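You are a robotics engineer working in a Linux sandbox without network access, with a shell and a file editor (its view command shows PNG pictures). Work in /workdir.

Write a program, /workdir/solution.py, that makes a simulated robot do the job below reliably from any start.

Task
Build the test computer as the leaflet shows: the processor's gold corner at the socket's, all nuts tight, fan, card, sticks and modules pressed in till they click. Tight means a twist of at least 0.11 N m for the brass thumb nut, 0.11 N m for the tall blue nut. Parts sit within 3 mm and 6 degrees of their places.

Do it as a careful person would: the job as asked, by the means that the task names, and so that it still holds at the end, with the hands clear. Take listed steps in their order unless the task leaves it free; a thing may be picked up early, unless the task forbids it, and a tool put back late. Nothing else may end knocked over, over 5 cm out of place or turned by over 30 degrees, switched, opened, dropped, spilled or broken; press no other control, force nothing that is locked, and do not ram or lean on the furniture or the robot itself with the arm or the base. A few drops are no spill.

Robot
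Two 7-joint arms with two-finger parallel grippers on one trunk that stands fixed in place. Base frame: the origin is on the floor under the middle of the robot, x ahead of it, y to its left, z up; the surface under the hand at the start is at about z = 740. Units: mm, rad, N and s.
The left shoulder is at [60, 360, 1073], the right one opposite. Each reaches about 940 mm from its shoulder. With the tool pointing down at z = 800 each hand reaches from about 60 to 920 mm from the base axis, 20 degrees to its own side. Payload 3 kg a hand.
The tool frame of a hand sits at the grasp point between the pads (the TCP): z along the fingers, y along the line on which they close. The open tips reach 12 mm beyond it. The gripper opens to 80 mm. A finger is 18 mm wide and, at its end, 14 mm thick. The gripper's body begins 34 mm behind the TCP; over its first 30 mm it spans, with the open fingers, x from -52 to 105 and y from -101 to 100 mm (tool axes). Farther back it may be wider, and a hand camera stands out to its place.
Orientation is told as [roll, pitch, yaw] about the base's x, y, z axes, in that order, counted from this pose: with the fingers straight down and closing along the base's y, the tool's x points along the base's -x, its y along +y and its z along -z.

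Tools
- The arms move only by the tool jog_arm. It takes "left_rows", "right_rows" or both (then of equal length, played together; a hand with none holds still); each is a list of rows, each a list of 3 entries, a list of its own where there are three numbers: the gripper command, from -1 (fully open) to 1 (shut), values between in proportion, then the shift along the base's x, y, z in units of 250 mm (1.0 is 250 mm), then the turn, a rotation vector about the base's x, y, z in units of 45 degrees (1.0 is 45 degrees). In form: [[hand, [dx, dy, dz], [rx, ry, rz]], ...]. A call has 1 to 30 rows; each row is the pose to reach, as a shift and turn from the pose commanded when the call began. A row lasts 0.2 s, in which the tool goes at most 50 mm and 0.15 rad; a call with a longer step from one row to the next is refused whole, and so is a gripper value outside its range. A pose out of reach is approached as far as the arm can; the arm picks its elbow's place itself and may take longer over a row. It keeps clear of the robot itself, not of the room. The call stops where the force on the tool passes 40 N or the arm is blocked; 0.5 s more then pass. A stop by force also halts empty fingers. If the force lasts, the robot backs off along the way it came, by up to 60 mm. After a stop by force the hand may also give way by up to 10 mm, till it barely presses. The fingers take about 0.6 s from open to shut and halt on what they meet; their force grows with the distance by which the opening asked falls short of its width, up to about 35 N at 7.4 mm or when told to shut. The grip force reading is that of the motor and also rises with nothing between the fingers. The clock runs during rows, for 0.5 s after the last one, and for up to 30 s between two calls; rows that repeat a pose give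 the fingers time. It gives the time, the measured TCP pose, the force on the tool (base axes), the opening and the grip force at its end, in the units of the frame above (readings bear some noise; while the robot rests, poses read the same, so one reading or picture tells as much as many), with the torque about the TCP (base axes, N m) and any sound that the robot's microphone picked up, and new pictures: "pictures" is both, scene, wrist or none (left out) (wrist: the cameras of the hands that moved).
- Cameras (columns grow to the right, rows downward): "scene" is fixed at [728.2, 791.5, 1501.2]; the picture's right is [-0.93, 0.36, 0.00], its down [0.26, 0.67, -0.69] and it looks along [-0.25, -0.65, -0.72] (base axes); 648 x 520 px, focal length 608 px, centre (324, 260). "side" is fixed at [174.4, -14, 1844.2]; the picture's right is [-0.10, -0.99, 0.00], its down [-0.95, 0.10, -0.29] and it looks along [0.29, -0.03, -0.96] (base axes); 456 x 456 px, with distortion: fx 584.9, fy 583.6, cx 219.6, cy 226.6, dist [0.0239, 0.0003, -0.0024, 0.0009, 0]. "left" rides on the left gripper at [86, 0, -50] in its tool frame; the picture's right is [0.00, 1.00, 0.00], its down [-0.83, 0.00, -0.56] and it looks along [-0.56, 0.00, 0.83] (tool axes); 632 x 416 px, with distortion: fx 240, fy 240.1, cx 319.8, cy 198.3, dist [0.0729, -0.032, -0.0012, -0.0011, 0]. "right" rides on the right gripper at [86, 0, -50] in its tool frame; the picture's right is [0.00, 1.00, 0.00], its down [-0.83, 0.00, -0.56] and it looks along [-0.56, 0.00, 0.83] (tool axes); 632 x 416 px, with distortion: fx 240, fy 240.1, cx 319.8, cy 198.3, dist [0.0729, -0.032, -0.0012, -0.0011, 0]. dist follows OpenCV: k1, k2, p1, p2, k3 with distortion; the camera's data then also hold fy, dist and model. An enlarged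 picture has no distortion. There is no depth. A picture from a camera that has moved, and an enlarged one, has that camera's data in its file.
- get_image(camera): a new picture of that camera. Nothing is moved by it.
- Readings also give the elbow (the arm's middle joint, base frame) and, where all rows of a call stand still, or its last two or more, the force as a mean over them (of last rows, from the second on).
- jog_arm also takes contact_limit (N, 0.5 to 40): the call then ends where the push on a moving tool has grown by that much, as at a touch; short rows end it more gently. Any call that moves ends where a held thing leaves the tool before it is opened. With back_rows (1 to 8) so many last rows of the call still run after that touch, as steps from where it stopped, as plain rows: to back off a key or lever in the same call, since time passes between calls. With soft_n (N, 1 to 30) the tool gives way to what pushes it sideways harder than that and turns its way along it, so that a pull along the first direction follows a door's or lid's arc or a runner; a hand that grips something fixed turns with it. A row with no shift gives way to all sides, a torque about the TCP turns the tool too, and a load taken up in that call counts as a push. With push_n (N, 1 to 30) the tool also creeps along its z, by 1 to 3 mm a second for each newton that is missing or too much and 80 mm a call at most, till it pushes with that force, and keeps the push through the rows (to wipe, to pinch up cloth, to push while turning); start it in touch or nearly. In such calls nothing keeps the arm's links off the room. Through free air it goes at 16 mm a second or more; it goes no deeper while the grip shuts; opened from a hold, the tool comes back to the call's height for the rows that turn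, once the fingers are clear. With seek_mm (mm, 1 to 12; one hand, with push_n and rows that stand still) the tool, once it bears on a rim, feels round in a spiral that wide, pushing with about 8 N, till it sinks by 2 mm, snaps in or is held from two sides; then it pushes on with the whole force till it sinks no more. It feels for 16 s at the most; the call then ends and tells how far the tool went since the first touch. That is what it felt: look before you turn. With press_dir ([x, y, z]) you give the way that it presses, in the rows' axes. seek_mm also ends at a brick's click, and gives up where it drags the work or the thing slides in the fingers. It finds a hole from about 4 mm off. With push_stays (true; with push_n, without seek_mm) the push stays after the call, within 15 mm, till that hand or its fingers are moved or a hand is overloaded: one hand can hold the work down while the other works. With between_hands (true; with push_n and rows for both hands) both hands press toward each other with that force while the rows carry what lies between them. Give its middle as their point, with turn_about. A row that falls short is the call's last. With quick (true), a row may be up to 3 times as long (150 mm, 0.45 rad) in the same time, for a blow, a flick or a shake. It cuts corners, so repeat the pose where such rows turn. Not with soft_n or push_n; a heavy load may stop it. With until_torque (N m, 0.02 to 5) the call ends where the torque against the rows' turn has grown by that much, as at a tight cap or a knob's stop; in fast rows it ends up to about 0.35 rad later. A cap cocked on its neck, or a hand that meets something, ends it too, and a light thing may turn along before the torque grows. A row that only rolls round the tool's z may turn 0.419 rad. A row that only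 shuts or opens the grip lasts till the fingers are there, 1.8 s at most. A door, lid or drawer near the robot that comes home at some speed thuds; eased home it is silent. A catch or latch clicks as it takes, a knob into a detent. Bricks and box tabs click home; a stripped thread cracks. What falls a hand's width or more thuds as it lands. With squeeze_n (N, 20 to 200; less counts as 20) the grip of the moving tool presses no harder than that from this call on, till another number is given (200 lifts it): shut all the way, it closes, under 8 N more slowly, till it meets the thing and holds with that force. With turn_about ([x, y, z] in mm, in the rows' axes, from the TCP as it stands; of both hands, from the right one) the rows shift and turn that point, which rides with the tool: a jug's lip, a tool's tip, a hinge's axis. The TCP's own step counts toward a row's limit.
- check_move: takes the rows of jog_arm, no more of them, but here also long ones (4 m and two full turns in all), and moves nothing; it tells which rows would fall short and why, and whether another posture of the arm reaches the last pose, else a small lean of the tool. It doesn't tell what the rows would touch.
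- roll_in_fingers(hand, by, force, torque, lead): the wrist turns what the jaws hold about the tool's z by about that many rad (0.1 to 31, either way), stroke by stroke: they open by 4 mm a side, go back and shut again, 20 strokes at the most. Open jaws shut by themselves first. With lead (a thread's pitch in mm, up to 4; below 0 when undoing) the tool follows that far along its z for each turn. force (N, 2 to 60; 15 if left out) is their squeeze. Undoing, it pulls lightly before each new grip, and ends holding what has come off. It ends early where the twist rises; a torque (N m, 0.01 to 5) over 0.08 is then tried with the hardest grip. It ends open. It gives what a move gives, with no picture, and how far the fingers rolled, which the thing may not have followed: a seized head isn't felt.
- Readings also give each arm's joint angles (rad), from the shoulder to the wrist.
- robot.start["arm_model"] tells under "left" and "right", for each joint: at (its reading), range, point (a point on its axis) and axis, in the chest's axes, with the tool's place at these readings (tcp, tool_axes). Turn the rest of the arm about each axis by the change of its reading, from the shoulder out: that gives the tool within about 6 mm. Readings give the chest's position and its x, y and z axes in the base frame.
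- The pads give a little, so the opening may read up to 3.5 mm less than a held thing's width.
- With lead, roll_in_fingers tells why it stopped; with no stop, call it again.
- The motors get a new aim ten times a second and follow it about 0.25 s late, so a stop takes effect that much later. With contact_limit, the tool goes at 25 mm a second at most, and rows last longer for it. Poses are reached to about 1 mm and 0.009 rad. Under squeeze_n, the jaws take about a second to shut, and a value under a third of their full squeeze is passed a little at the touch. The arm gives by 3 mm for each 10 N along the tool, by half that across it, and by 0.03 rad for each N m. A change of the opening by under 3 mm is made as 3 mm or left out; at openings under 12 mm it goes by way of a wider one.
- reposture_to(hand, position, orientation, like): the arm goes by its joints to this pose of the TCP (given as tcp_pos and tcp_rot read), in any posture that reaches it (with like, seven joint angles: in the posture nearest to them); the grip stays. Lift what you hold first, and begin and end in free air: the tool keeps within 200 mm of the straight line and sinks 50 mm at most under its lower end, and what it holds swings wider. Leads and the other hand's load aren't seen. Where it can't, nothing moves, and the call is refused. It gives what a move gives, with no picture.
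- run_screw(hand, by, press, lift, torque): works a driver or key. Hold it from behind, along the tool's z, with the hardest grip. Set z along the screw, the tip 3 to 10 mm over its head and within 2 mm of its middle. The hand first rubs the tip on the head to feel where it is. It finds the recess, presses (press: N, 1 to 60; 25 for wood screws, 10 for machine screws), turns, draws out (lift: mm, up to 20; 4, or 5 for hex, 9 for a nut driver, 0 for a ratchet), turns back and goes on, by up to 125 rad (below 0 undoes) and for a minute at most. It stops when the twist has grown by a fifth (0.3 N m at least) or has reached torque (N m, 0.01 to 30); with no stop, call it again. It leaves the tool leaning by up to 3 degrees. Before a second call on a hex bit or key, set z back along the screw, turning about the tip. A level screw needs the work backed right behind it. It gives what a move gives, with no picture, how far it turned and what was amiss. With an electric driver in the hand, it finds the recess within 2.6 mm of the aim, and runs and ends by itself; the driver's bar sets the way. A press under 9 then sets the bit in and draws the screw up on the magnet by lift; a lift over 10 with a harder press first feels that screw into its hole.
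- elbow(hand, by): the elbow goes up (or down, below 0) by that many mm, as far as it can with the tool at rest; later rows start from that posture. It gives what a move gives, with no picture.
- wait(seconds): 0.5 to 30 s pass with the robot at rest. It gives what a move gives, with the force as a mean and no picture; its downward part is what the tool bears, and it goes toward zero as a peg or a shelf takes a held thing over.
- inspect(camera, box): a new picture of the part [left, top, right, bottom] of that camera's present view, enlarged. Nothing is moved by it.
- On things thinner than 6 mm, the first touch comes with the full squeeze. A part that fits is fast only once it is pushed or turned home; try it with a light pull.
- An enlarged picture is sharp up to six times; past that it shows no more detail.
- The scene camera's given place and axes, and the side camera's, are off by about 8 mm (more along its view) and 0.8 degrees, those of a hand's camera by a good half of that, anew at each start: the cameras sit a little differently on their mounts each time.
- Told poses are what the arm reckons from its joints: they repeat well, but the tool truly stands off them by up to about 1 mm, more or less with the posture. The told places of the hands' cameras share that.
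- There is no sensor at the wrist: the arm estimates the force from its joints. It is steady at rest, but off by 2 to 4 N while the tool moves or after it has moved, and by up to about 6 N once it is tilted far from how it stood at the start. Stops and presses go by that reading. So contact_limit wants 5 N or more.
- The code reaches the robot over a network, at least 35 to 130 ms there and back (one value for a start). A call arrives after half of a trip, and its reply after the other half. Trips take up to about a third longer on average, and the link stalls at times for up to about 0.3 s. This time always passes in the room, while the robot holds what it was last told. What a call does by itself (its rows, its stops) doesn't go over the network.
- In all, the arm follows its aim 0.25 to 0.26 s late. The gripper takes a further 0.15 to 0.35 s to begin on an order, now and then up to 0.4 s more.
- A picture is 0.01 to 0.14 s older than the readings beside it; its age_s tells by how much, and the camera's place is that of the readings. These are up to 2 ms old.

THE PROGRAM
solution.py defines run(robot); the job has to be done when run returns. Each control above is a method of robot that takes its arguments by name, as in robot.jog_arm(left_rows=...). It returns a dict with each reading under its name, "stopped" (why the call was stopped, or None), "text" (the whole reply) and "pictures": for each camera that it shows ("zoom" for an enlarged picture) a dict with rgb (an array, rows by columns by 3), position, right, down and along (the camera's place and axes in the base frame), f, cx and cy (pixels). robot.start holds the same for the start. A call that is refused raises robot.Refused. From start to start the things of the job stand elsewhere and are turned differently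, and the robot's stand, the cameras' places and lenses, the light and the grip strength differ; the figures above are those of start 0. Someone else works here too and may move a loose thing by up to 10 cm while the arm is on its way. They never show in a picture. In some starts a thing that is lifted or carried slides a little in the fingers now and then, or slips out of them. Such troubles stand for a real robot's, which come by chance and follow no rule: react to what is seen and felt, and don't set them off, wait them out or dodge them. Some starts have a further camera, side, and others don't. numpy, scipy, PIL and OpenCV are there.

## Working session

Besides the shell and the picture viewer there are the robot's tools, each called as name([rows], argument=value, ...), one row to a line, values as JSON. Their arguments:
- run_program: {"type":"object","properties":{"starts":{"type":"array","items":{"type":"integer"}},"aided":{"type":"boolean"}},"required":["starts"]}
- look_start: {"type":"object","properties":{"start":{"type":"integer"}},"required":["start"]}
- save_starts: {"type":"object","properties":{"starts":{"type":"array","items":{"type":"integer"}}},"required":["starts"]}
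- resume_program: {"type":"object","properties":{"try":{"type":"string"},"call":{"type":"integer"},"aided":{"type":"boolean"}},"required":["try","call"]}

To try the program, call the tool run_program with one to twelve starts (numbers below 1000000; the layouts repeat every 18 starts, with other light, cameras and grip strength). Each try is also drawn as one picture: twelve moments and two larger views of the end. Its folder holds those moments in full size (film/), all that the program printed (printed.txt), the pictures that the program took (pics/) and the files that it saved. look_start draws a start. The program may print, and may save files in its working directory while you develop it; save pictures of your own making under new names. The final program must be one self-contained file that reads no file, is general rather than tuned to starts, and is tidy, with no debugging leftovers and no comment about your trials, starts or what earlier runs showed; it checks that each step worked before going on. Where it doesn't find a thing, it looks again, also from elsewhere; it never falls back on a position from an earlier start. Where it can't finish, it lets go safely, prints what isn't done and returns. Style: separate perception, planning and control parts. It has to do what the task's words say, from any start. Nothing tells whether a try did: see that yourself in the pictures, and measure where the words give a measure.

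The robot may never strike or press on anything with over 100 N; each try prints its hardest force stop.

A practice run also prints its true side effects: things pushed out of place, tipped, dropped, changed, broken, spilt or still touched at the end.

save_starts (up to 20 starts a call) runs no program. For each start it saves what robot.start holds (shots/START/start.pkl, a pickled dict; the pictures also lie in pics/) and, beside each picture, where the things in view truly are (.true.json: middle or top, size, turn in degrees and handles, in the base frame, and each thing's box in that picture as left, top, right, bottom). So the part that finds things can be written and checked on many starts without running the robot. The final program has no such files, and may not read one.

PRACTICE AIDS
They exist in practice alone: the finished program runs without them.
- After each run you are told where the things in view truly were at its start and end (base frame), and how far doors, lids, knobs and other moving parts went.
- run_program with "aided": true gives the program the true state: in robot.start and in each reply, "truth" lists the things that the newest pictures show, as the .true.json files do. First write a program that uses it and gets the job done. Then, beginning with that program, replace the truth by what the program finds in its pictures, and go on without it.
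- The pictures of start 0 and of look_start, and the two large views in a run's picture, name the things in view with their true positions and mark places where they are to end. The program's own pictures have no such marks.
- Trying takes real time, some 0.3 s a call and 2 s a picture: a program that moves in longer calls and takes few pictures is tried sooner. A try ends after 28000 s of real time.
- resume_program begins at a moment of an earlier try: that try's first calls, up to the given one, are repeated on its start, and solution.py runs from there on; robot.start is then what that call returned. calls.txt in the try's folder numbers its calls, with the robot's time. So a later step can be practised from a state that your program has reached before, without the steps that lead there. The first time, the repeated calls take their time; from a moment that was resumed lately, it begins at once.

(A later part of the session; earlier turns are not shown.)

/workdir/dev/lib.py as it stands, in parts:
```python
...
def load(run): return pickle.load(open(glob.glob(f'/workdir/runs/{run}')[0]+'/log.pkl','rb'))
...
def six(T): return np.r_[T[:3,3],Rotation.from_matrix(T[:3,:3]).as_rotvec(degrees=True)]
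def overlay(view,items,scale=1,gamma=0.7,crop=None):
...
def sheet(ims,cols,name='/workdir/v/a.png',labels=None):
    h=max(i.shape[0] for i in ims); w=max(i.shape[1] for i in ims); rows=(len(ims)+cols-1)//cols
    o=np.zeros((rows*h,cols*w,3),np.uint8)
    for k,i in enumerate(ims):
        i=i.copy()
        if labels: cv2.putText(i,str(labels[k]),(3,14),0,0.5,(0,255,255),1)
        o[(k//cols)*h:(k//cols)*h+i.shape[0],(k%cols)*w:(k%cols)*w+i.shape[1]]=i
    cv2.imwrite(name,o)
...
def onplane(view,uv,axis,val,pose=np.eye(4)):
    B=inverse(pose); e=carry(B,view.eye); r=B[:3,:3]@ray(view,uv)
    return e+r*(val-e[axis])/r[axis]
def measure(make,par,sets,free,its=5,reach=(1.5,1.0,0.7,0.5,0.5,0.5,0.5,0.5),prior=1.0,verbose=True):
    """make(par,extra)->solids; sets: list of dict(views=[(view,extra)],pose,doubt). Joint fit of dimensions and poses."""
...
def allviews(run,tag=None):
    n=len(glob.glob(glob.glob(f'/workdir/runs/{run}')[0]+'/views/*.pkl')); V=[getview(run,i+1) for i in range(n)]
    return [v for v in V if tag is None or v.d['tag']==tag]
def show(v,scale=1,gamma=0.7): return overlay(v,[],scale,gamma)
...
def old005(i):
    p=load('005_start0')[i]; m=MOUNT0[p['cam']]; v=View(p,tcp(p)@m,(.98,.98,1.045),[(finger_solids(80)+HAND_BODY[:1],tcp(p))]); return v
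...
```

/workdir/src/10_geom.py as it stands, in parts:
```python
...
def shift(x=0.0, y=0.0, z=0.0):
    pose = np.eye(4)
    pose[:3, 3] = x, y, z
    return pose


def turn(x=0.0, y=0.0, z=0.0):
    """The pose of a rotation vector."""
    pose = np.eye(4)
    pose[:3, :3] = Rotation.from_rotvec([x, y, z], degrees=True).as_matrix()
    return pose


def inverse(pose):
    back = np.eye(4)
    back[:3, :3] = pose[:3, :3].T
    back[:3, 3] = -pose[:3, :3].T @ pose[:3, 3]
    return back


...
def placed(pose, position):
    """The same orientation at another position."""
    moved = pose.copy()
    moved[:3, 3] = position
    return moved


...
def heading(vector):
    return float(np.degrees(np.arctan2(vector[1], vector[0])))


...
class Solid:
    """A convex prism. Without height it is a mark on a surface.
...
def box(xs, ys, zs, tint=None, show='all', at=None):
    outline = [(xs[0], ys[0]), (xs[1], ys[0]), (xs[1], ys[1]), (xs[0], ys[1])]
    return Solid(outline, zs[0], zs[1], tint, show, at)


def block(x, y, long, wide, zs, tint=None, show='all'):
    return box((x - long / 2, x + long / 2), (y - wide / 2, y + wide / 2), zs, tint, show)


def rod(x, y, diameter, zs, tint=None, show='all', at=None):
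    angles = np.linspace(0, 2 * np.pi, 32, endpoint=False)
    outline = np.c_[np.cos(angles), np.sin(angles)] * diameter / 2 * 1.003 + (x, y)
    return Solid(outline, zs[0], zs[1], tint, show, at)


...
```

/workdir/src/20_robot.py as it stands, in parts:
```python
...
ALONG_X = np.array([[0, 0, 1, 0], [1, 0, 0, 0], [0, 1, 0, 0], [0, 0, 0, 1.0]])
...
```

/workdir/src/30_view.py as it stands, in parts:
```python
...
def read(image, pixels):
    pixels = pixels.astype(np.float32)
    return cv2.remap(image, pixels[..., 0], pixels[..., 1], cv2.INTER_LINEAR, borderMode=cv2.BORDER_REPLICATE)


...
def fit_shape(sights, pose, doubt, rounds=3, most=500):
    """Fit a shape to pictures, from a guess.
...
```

View /workdir/v/a.png

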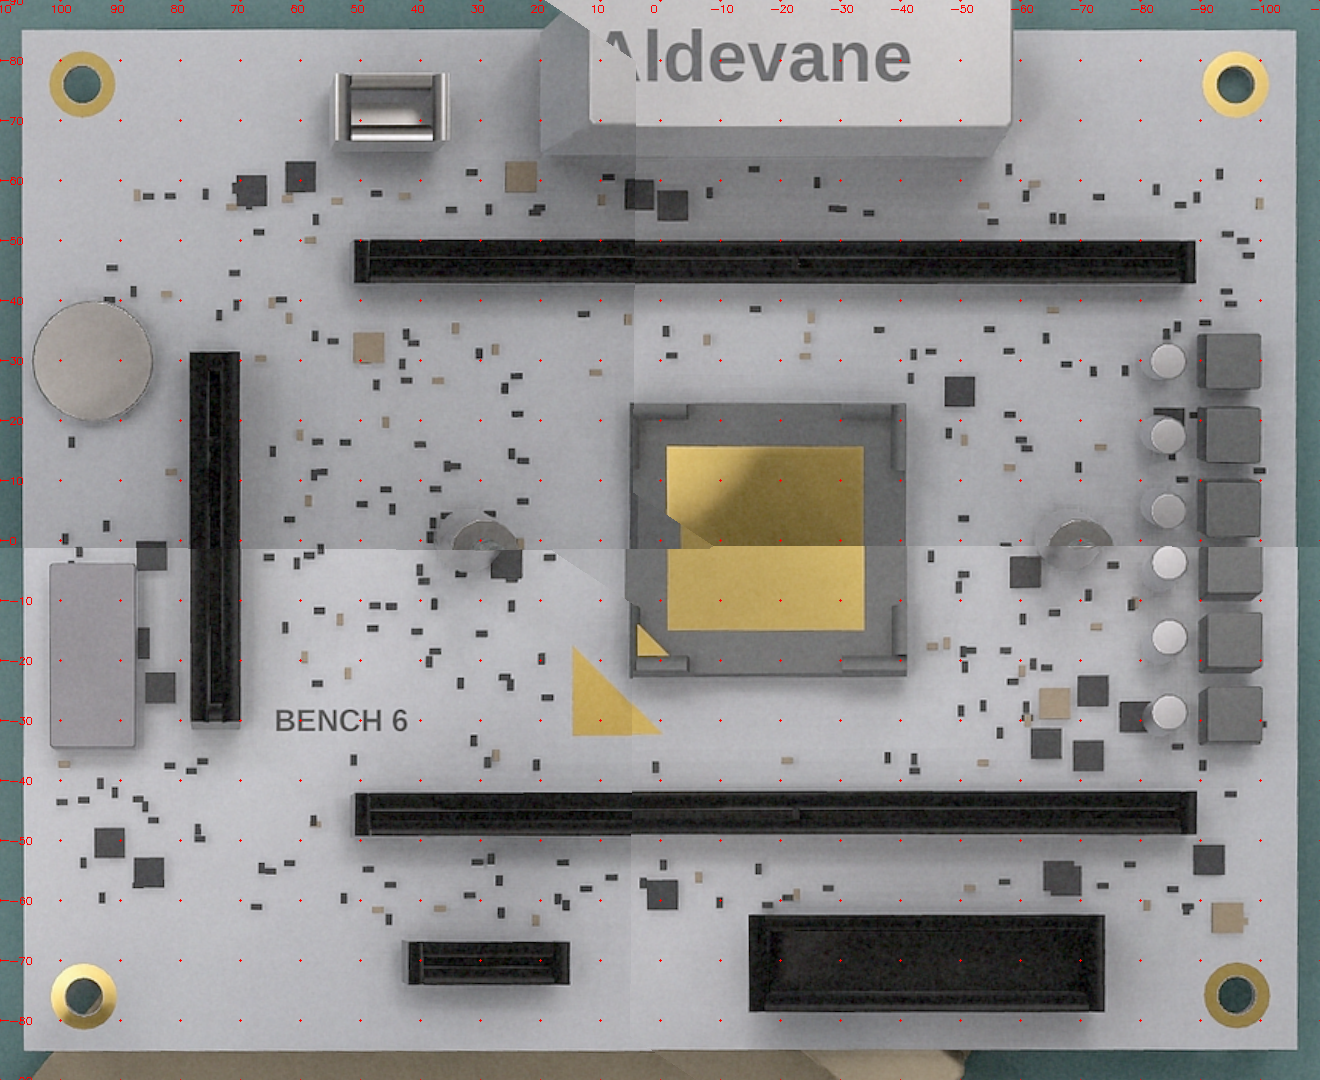

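View /workdir/v/b.png

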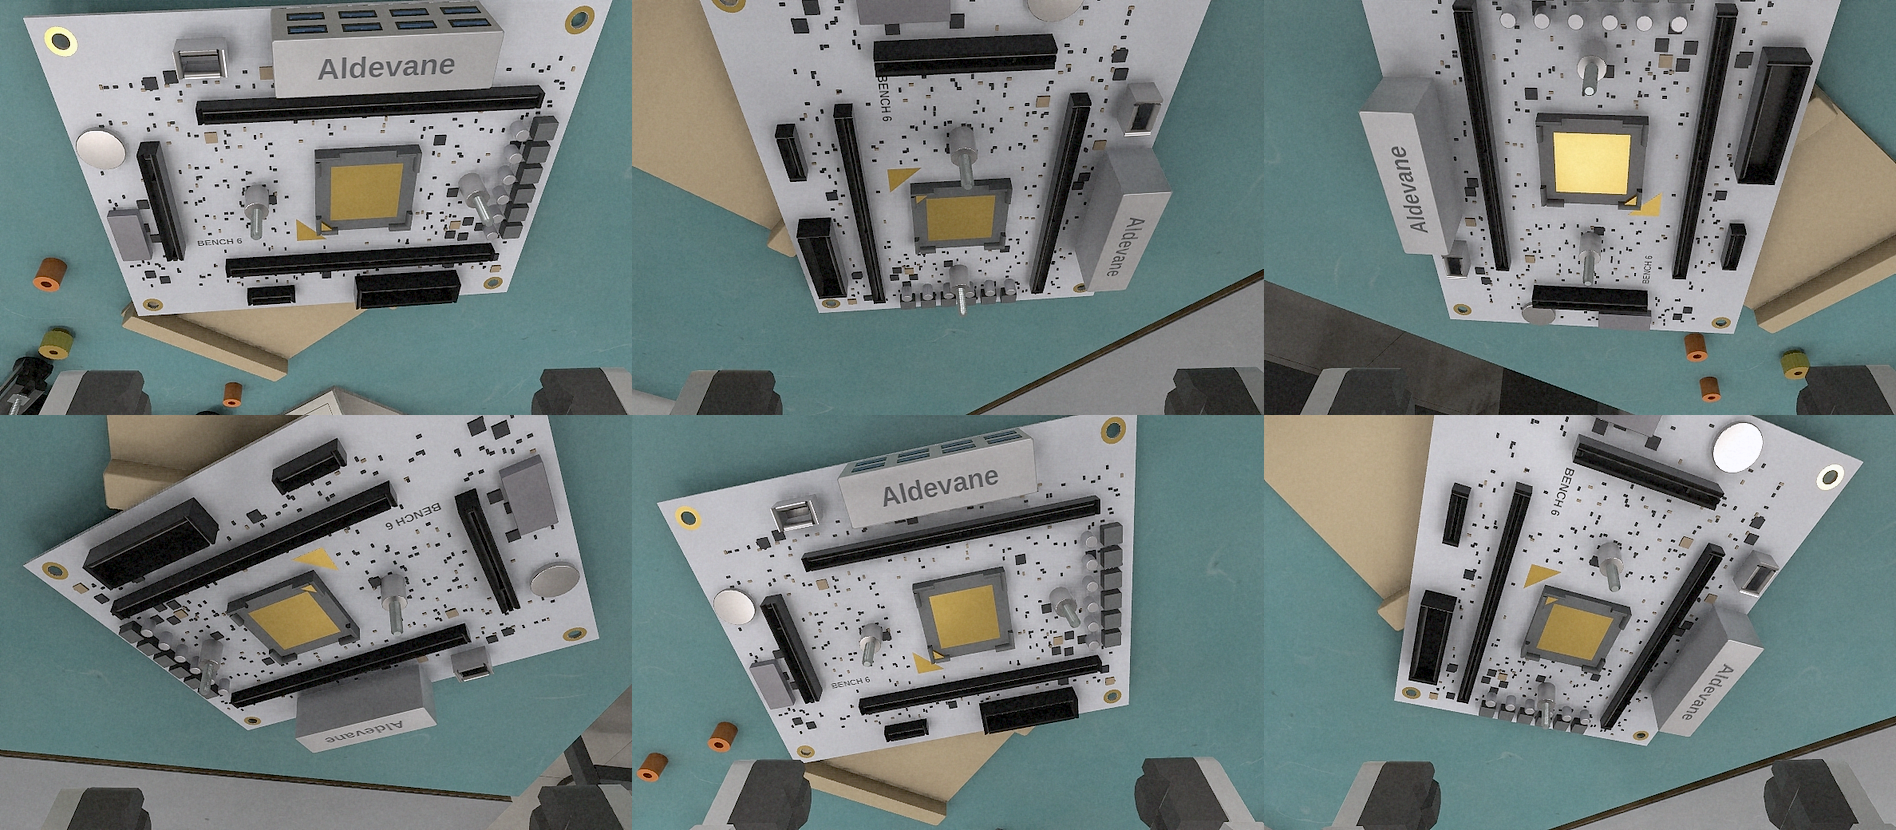

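```bash
cd /workdir; python3 - <<'E'
exec(open('/workdir/dev/lib.py').read())
V=allviews('010*','board')+[old005(i) for i in range(9)]
T=pickle.load(open('dev/board0.pkl','rb'))
par=dict(t=1.6,hx=76,hy=96,hd=6.2,rd=11)
B=dict(ram1=(46,-20,7,139,8),ram2=(-46,-20,7,139,8),card=(0,74,60,8,12),pur=(-70,28,7,26,8),yel=(-70,-44,16,58,12),red=(70,45,11,19,11),io=(74,-20,20,76,25),sock=(0,-20,45,45,5),gold=(0,-20,30,32,5),chip=(-20,94,30,14,6))
for k,b in B.items(): par.update({k+'_'+n:x for n,x in zip('xylwh',b)})
par.update(s1y=30,s2y=-70,sd=10,sh=13,td=5,th=31,bx=30,by=94,bd=20,bh=5)
def make(p,x):
    t=1.6
    S=[block(0,0,170,212,(t-p['t'],t),'light','outline')]
    for sx in(-1,1):
        for sy in(-1,1): S+=[rod(sx*p['hx'],sy*p['hy'],p['rd'],(t,t),None),rod(sx*p['hx'],sy*p['hy'],p['hd'],(t,t),None)]
    for k in B:
        a=[p[k+'_'+n] for n in 'xylwh']
        tint,sh={'red':(None,'outline'),'io':(None,'all'),'sock':('dark','outline'),'gold':('gold','all'),'chip':(None,'all')}.get(k,('dark','outline'))
        S.append(block(*a[:4],(a[4] if k=='gold' else t,a[4]),tint,sh))
    S[-3]=block(p['sock_x'],p['sock_y'],p['sock_l'],p['sock_w'],(t,min(p['sock_h'],p['gold_h']-0.01)),'dark','outline')
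    for y in(p['s1y'],p['s2y']): S+=[rod(0,y,p['sd'],(t,p['sh']),None,'all'),rod(0,y,p['td'],(p['sh'],p['th']),None,'outline')]
    S+=[Solid([(-17.5,14.6),(-32.3,14.6),(-32.3,-.2)],t,t,'gold'),rod(p['bx'],p['by'],p['bd'],(t,p['bh']),None)]
    return S
sets=[dict(views=[(v,0)],pose=fit_shape([(v,make(par,0))],T,(1,1,1,.2,.2,.3))[0],doubt=(1,1,1,1,1,1)) for v in V]
t0=time.time()
par=measure(make,par,sets,list(par),its=7,reach=(2.0,1.5,1,.7,.5,.4,.3)); print(time.time()-t0)
print(np.array([six(inverse(T)@S['pose']) for S in sets]))
sheet([overlay(sets[i]['views'][0][0],[(make(par,0),sets[i]['pose'])],1.5) for i in (9,11)],2)
E
```

```text
rms 0.15 t=1.25 hx=75.98 hy=95.98 hd=6.11 rd=10.92 ram1_x=46.00 ram1_y=-18.01 ram1_l=6.91 ram1_w=139.07 ram1_h=8.57 ram2_x=-45.93 ram2_y=-18.05 ram2_l=6.78 ram2_w=138.94 ram2_h=8.75 card_x=0.63 card_y=73.97 card_l=61.61 card_w=8.01 card_h=11.47 pur_x=-69.99 pur_y=29.78 pur_l=6.89 pur_w=25.50 pur_h=8.56 yel_x=-69.98 yel_y=-43.96 yel_l=15.35 yel_w=56.19 yel_h=12.54 red_x=70.02 red_y=45.76 red_l=10.53 red_w=18.19 red_h=11.52 io_x=74.51 io_y=-18.05 io_l=20.39 io_w=75.47 io_h=28.32 sock_x=-0.02 sock_y=-17.98 sock_l=46.05 sock_w=46.05 sock_h=5.63 gold_x=0.01 gold_y=-17.97 gold_l=32.08 gold_w=32.10 gold_h=5.65 chip_x=-19.89 chip_y=94.09 chip_l=29.88 chip_w=13.87 chip_h=6.44 s1y=30.00 s2y=-69.68 sd=9.99 sh=13.10 td=4.98 th=31.40? bx=30.08 by=94.14 bd=19.37 bh=4.33
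7.630579710006714
[[ 0.02  0.26  0.39  0.01 -0.11 -0.03]
 [ 0.3  -0.05  0.1  -0.09 -0.06  0.08]
 [-0.04  0.51  0.1   0.04 -0.03  0.01]
 [-0.38 -0.13  0.17 -0.1  -0.09 -0.01]
 [-0.04 -0.04  0.42 -0.12 -0.22 -0.05]
 [-0.03  0.15  0.21 -0.07 -0.09  0.03]
 [ 0.04  0.25  0.49 -0.03 -0.05  0.06]
 [ 0.18 -0.03  0.44 -0.03 -0.13  0.  ]
 [-0.03  0.17  0.1  -0.03 -0.11 -0.01]
 [ 0.4   0.02 -0.1  -0.09 -0.17  0.09]
 [ 0.13  0.58  0.05  0.05 -0.03  0.01]
 [-0.16 -0.21  0.16 -0.12 -0.04  0.  ]
 [-0.65  0.38  0.26 -0.01 -0.06 -0.02]]
```

View /workdir/v/a.png

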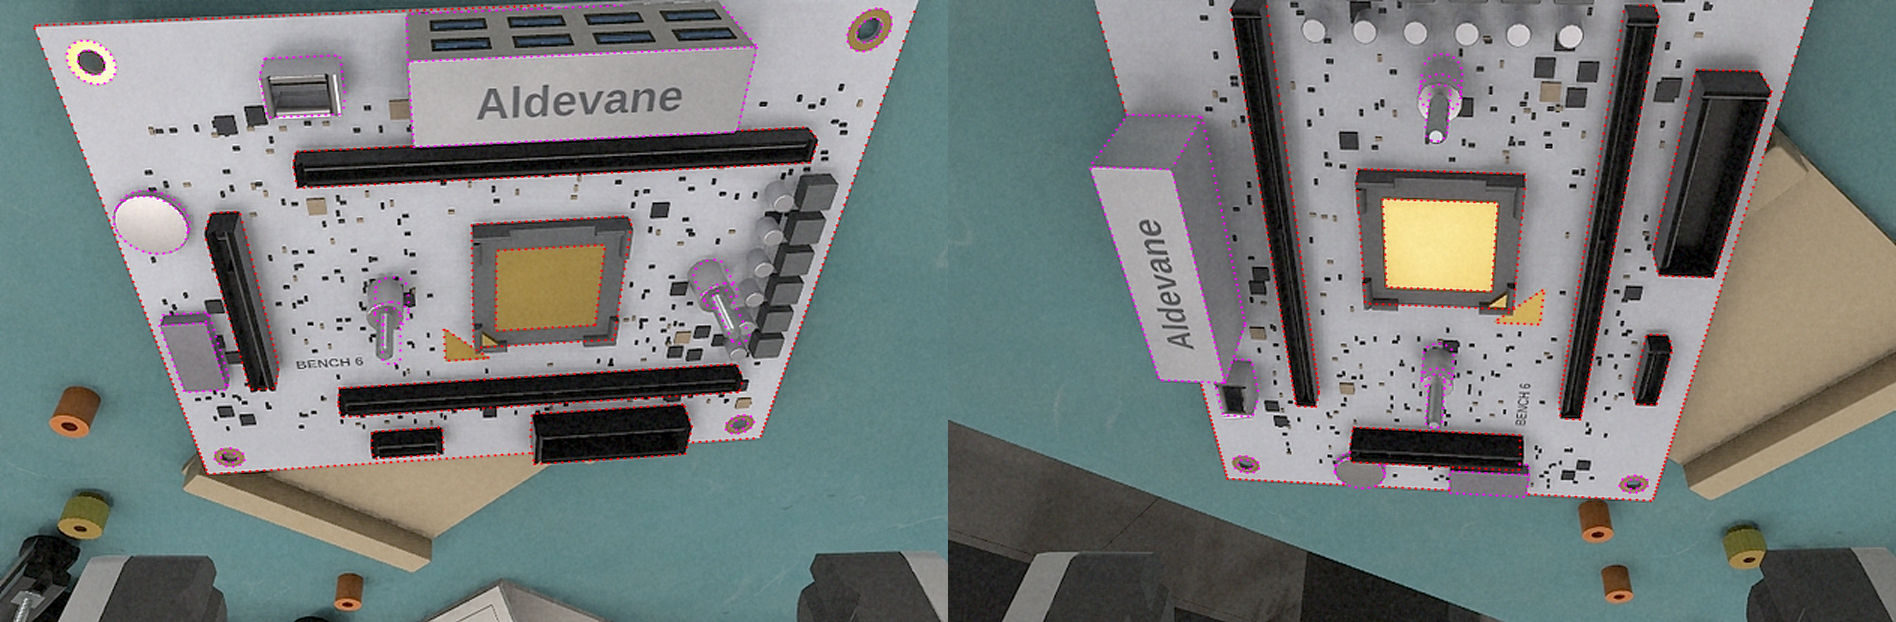

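```bash
cd /workdir; python3 - <<'E'
exec(open('/workdir/dev/lib.py').read())
V=allviews('010*')
sheet([show(V[i-1],gamma=0.6) for i in (24,26,28,30,31,33,34,37,38,41,42,48)],3)
sheet([show(old005(i),gamma=0.6) for i in (9,10,11,12,13,24,25,26,33,34,35,37)],3,'v/b.png')
E
```

```text
(no output)
```

View /workdir/v/a.png

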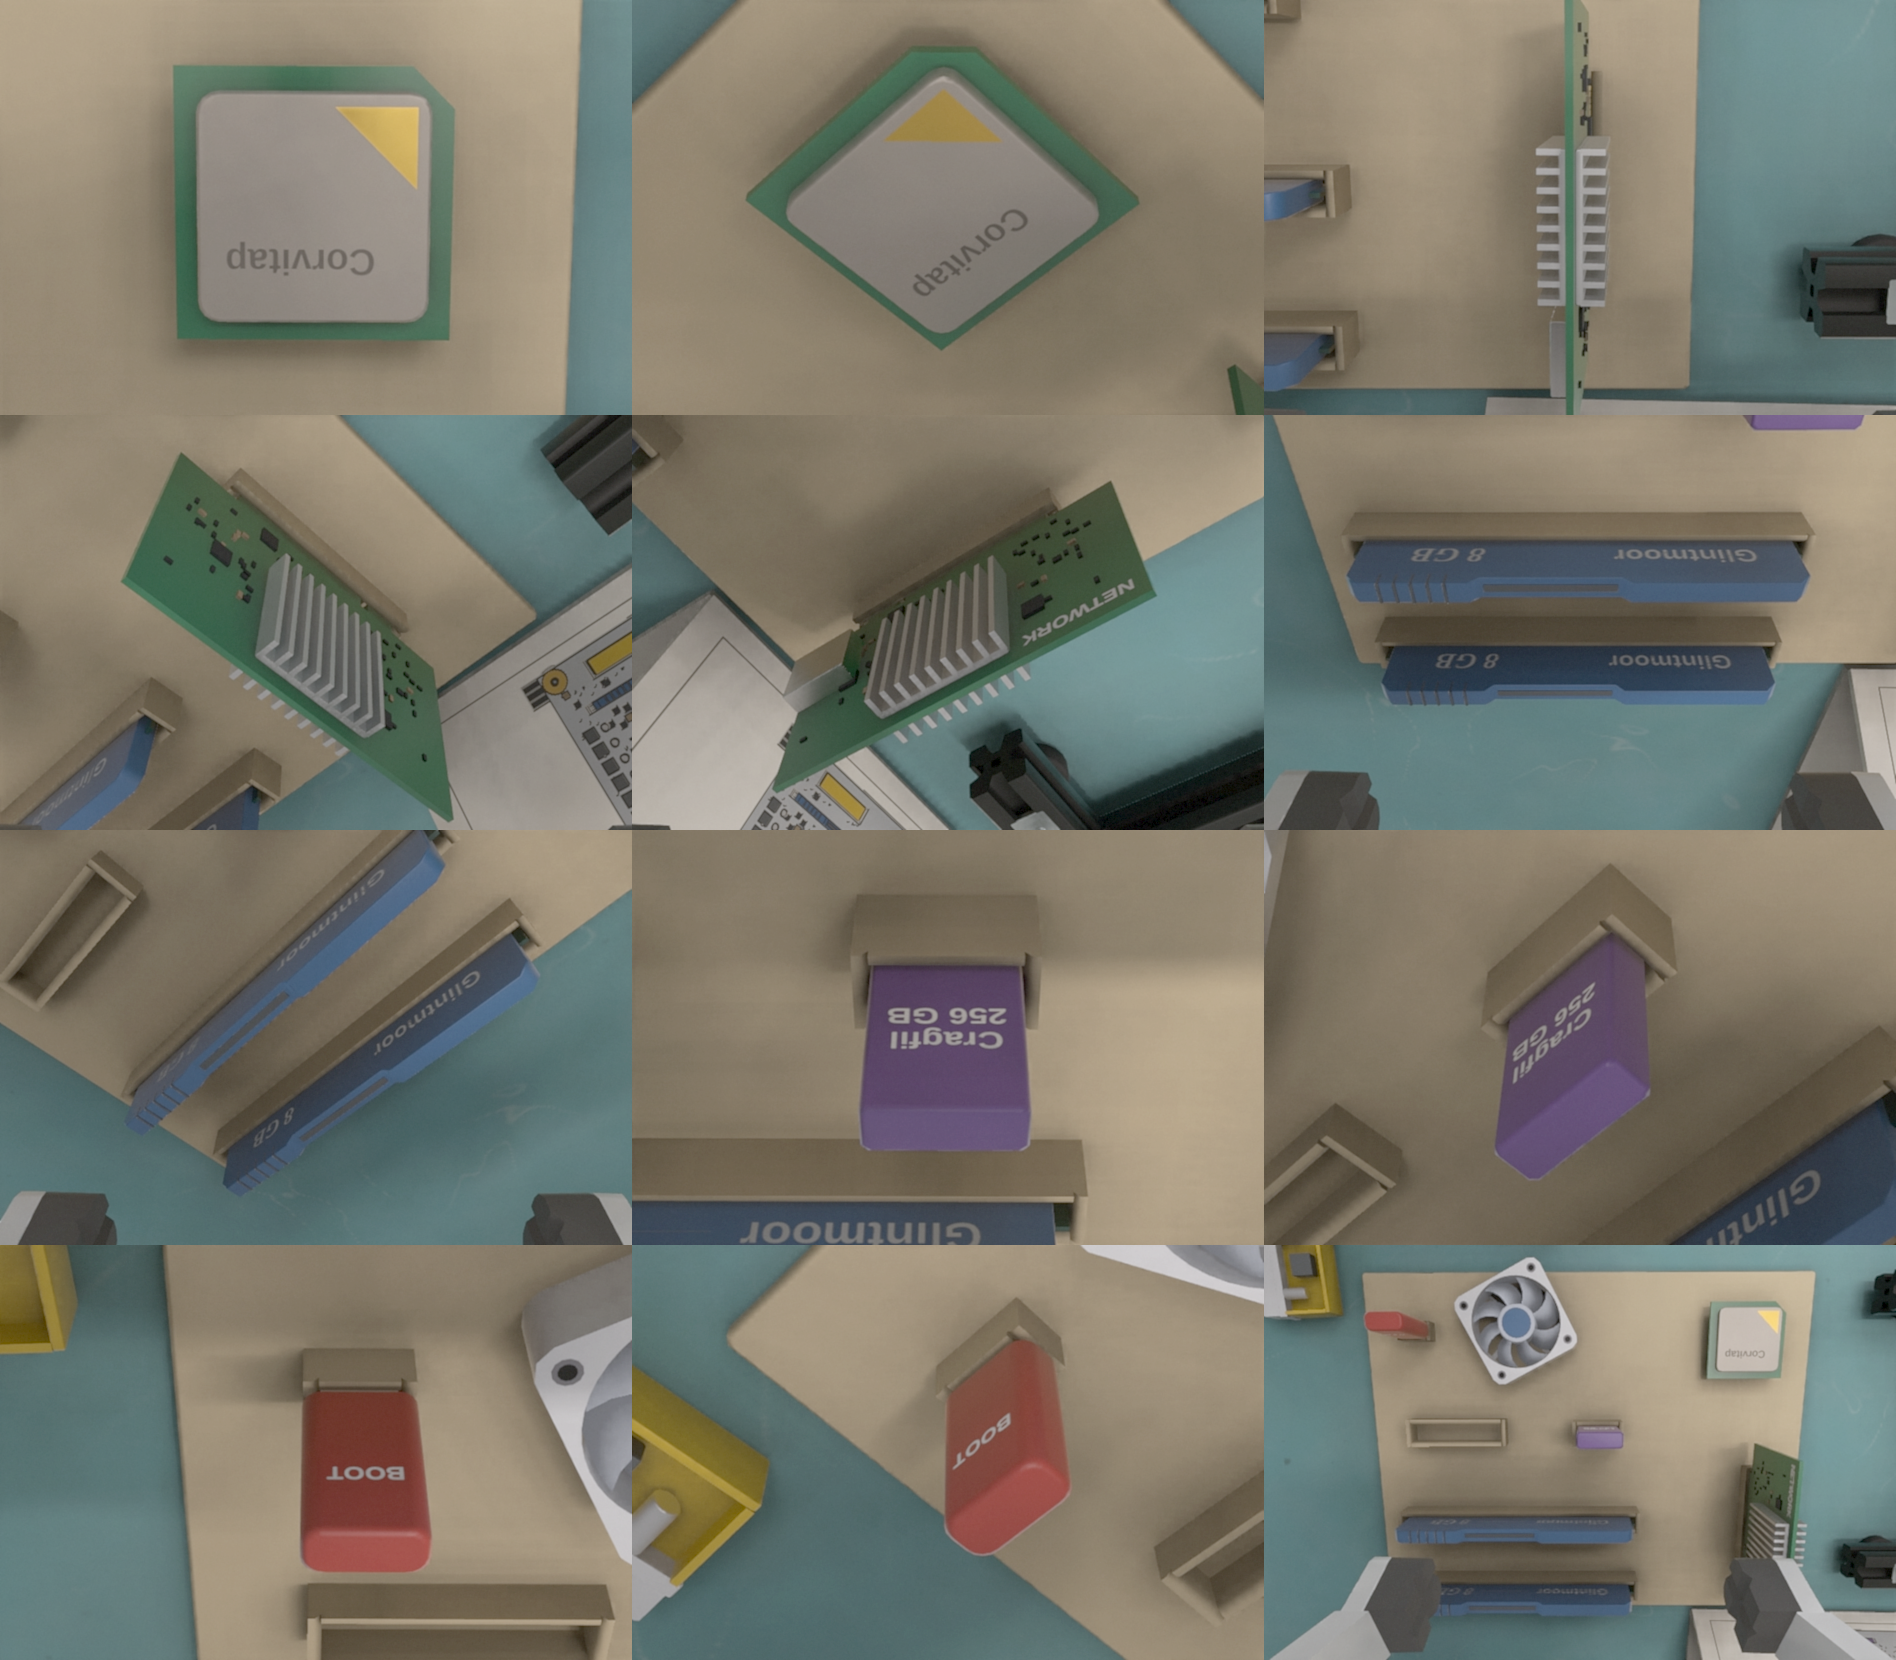

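View /workdir/v/b.png

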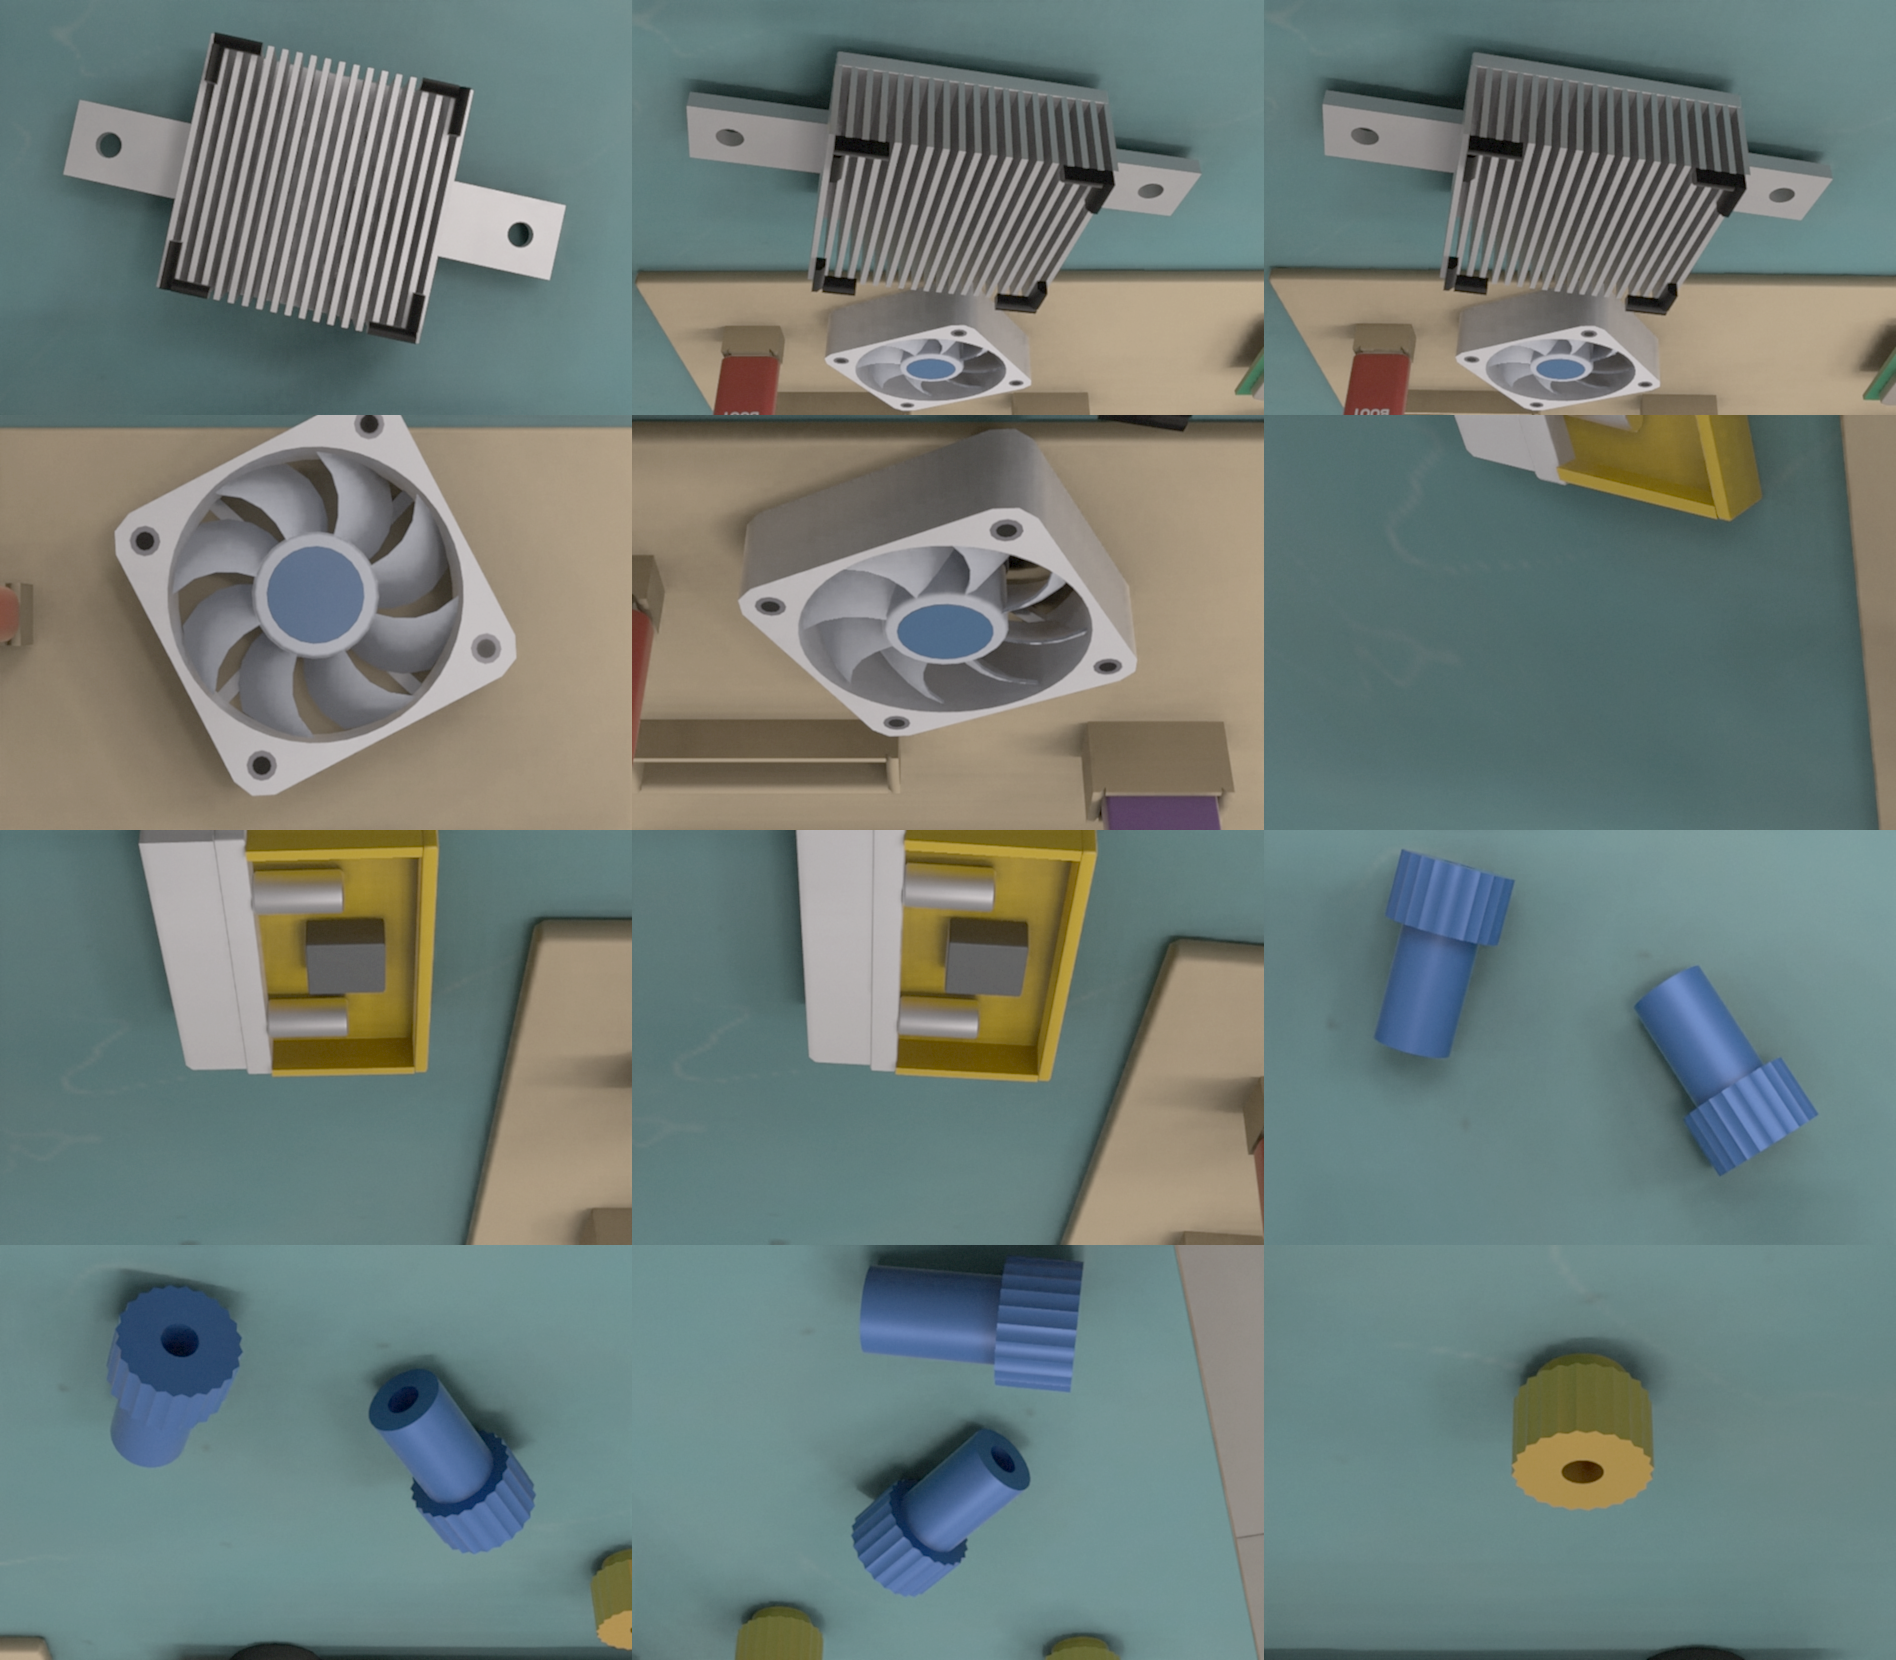

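```bash
cd /workdir; cat > dev/m1.py <<'E'
exec(open('/workdir/dev/lib.py').read())
V=allviews('010*'); ims=[]
def go(name,make,par,views,T,doubt,fixed=(),d2=(1,1,0,1,1,1),showi=1,reach=(3,2,1.5,1,.6,.4,.3,.3)):
    T,s=fit_shape([(v,make(par,0)) for v in views],T,doubt)
    S=dict(views=[(v,0) for v in views],pose=T,doubt=d2)
    print(name,round(s,2),end=' ')
    par=measure(make,par,[S],[k for k in par if k not in fixed],its=len(reach),reach=reach,prior=3)
    print('   ',six(S['pose']),[round(fit_shape([(v,make(par,0))],S['pose'],(1,1,0,0,0,0))[1],2) for v in views])
    ims.append(overlay(views[showi],[(make(par,0),S['pose'])],gamma=0.6)); return par,S['pose']
def cham(a,b,c): return [(-a+c,-b),(a-c,-b),(a,-b+c),(a,b-c),(a-c,b),(-a+c,b),(-a,b-c),(-a,-b+c)]
def cpu(p,x):
    a=p['a']/2;c=p['c']
    return [Solid([(-a,-a),(a,-a),(a,a),(-a+c,a),(-a,a-c)],0,p['t'],'green','outline'),Solid(cham(p['l']/2,p['l']/2,1.7),p['t'],p['h'],None,'outline'),Solid([(-p['g'],p['g']),(-p['g'],p['k']),(-p['k'],p['g'])],p['h'],p['h'],'gold')]
go('cpu',cpu,dict(a=40,c=6,t=1.6,l=33,h=5,g=14.5,k=2.5),V[23:27],shift(573,-160,754),(2,2,2,0,0,2),('t',),(1,1,1,1,1,1),2)
def card(p,x):
    return [box((-46,p['x1']),(-.8,.8),(p['z0'],62),'green','outline'),box((p['sx0'],p['sx1']),(-p['sy'],p['sy']),(p['sz0'],p['sz1']),None,'all'),box((p['px0'],p['px1']),(-p['py'],-.8),(p['pz0'],p['pz1']),None,'all')]
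go('card',card,dict(x1=46,z0=12,sx0=-17,sx1=17,sy=7,sz0=22,sz1=57,px0=26,px1=46,py=6,pz0=20,pz1=35),V[27:31],shift(675,-152,745),(3,3,3,4,0,2),(),(1,1,1,1,1,1),3)
def stick(p,x):
    a=p['a']/2;c=p['c'];h=p['h']
    return [Solid([(-a,p['z0']),(a,p['z0']),(a,h-c),(a-c,h),(-a+c,h),(-a,h-c)],-p['t']/2,p['t']/2,'blue','outline',ALONG_X),block(0,0,10,140,(0,9),None,'none')]
go('stick',stick,dict(a=133,c=3,h=34,z0=9,t=7),V[31:35],shift(675,-285,745),(3,3,0,0,4,2),('z0',),(1,1,0,1,1,1),2)
def pur(p,x): return [Solid(cham(p['t']/2,p['w']/2,0.6),8,p['h'],'purple','outline'),block(0,0,12,28,(0,12),None,'none')]
go('purple',pur,dict(t=8,w=22,h=46),V[35:39],shift(623,-240,745),(5,5,0,4,4,2),showi=2)
def red(p,x): return [Solid(cham(p['t']/2,p['w']/2,p['c']),p['z0'],p['h'],'red','outline')]
go('red',red,dict(t=9,w=18,h=48,z0=12,c=1.5),V[39:43],shift(562,-347,745),(5,5,0,4,4,2),showi=2)
def sink(p,x):
    S=[block(0,0,p['l'],p['w'],(0,p['h']),'grey','outline'),block(0,0,p['ew'],p['el'],(p['e0'],p['e1']),None,'all')]
    for s in(-1,1):
        S.append(rod(0,s*p['hy'],p['hd'],(p['e1'],p['e1'])))
        for t in(-1,1):
            S.append(box(sorted((s*p['ci'],s*p['co'])),sorted((t*p['cl'],t*p['co'])),(p['h'],p['ch']),'dark','outline'))
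            S.append(box(sorted((s*p['cl'],s*p['co'])),sorted((t*p['ci'],t*p['co'])),(p['h'],p['ch']),'dark','outline'))
    return S
go('sink',sink,dict(l=56,w=56,h=25,ew=18,el=116,e0=4,e1=8,hy=48,hd=6,ci=25.5,co=28,cl=17,ch=30),[old005(i) for i in(9,10)],shift(474,-277,740)@turn(z=-12),(2,2,0,0,0,2),showi=1)
def fan(p,x):
    h=p['h']
    return [Solid(cham(p['a']/2,p['a']/2,p['c']),0,h,None,'all'),rod(0,0,p['r'],(h,h)),rod(0,0,p['b'],(h,h),'blue')]+[rod(s*p['q'],t*p['q'],p['d'],(h,h),'dark') for s in(-1,1) for t in(-1,1)]
go('fan',fan,dict(a=50,c=2.3,h=15,r=47,b=15,q=20,d=4.5),[old005(i) for i in(12,13,14)],shift(564,-283,745)@turn(z=27),(2,2,0,0,0,3))
def yel(p,x):
    return [box((-p['t']/2,p['t']/2),(-p['w']/2,p['w']/2),(p['z1'],p['h']),'gold','outline'),box((-p['ct']/2,p['ct']/2),(-p['cw']/2,p['cw']/2),(0,p['z0']),'light','outline'),box((-p['t']/2,p['t']/2),(-p['w']/2,p['w']/2),(p['z0'],p['z1']),'light','outline'),box((-p['cx'],0),(-5,5),(p['c0'],p['c1']),'dark','outline')]
W=[old005(i) for i in(24,25,26)]
a,b=onplane(W[1],(430,1072-830),2,753),onplane(W[1],(187,1068-830),2,751); print(a,b)
T=placed(np.eye(4),b+(-25,0,-5))@turn(z=heading(a-b))@turn(y=90)
go('yellow',yel,dict(t=13,w=52,z1=15,h=38,ct=10,cw=50,z0=11,cx=6,c0=20,c1=31),W,T,(2,4,4,5,4,3),(),(1,1,1,1,1,1),1)
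def blue(p,x): return [rod(0,0,p['d'],(0,p['z']),'blue','outline'),rod(0,0,p['D'],(p['z'],p['h']),'blue','outline'),rod(0,0,p['hd'],(p['h'],p['h'])),rod(0,0,p['hd'],(0,0),at=turn(x=180))]
W=[old005(i) for i in(33,34,35)]
a,b=onplane(W[0],(1412-1264,1048-830),2,746),onplane(W[0],(1457-1264,865-830),2,750)
go('blue',blue,dict(d=12,z=20,D=18.5,h=31,hd=5.5),W,placed(np.eye(4),a)@turn(z=heading(b-a))@turn(y=81),(2,2,2,5,5,0),(),(1,1,1,1,1,0),1)
def brass(p,x): return [rod(0,0,p['d'],(0,p['z']),'gold','outline'),rod(0,0,p['D'],(p['z'],p['h']),'gold','outline'),rod(0,0,p['hd'],(p['h'],p['h']))]
W=[old005(i) for i in(36,37,38)]
go('brass',brass,dict(d=14,z=3,D=18.5,h=15,hd=5.5),W,placed(np.eye(4),onplane(W[1],(1582-1264,1470-1245),2,755)-(0,0,15)),(2,2,0,0,0,0),(),(1,1,0,0,0,0),1)
def sp(p,x): return [rod(0,0,p['D'],(0,p['h']),'orange','outline'),rod(0,0,p['hd'],(p['h'],p['h']))]
go('spacer',sp,dict(D=14,h=14,hd=6),V[6:9]+[old005(5)],shift(519,255,740),(2,2,0,0,0,0),(),(1,1,0,0,0,0),3)
sheet(ims[:9],3)
v=V[47]; print('tray',[onplane(v,(x-1264,y-1245),2,745).round(1) for x,y in((1365,1274),(1815,1272),(1390,1606),(1770,1603))],'yholder',[onplane(v,(x-1264,y-1245),2,755).round(1) for x,y in((1407,1420),(1507,1445))])
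E
python3 dev/m1.py
```

```text
cpu 0.5 rms 0.84 a=39.55 c=5.82 l=32.92 h=4.30 g=14.61 k=2.90
    [ 572.56 -160.75  753.97   -0.32    0.19   -0.21] [0.63, 0.54, 0.67, 0.77]
card 0.42 Traceback (most recent call last):
  File "/workdir/dev/m1.py", line 17, in <module>
    go('card',card,dict(x1=46,z0=12,sx0=-17,sx1=17,sy=7,sz0=22,sz1=57,px0=26,px1=46,py=6,pz0=20,pz1=35),V[27:31],shift(675,-152,745),(3,3,3,4,0,2),(),(1,1,1,1,1,1),3)
    ~~^^^^^^^^^^^^^^^^^^^^^^^^^^^^^^^^^^^^^^^^^^^^^^^^^^^^^^^^^^^^^^^^^^^^^^^^^^^^^^^^^^^^^^^^^^^^^^^^^^^^^^^^^^^^^^^^^^^^^^^^^^^^^^^^^^^^^^^^^^^^^^^^^^^^^^^^^^^^^^^^
  File "/workdir/dev/m1.py", line 7, in go
    par=measure(make,par,[S],[k for k in par if k not in fixed],its=len(reach),reach=reach,prior=3)
  File "<string>", line 63, in measure
numpy._core._exceptions._UFuncOutputCastingError: Cannot cast ufunc 'add' output from dtype('float64') to dtype('int64') with casting rule 'same_kind'
```

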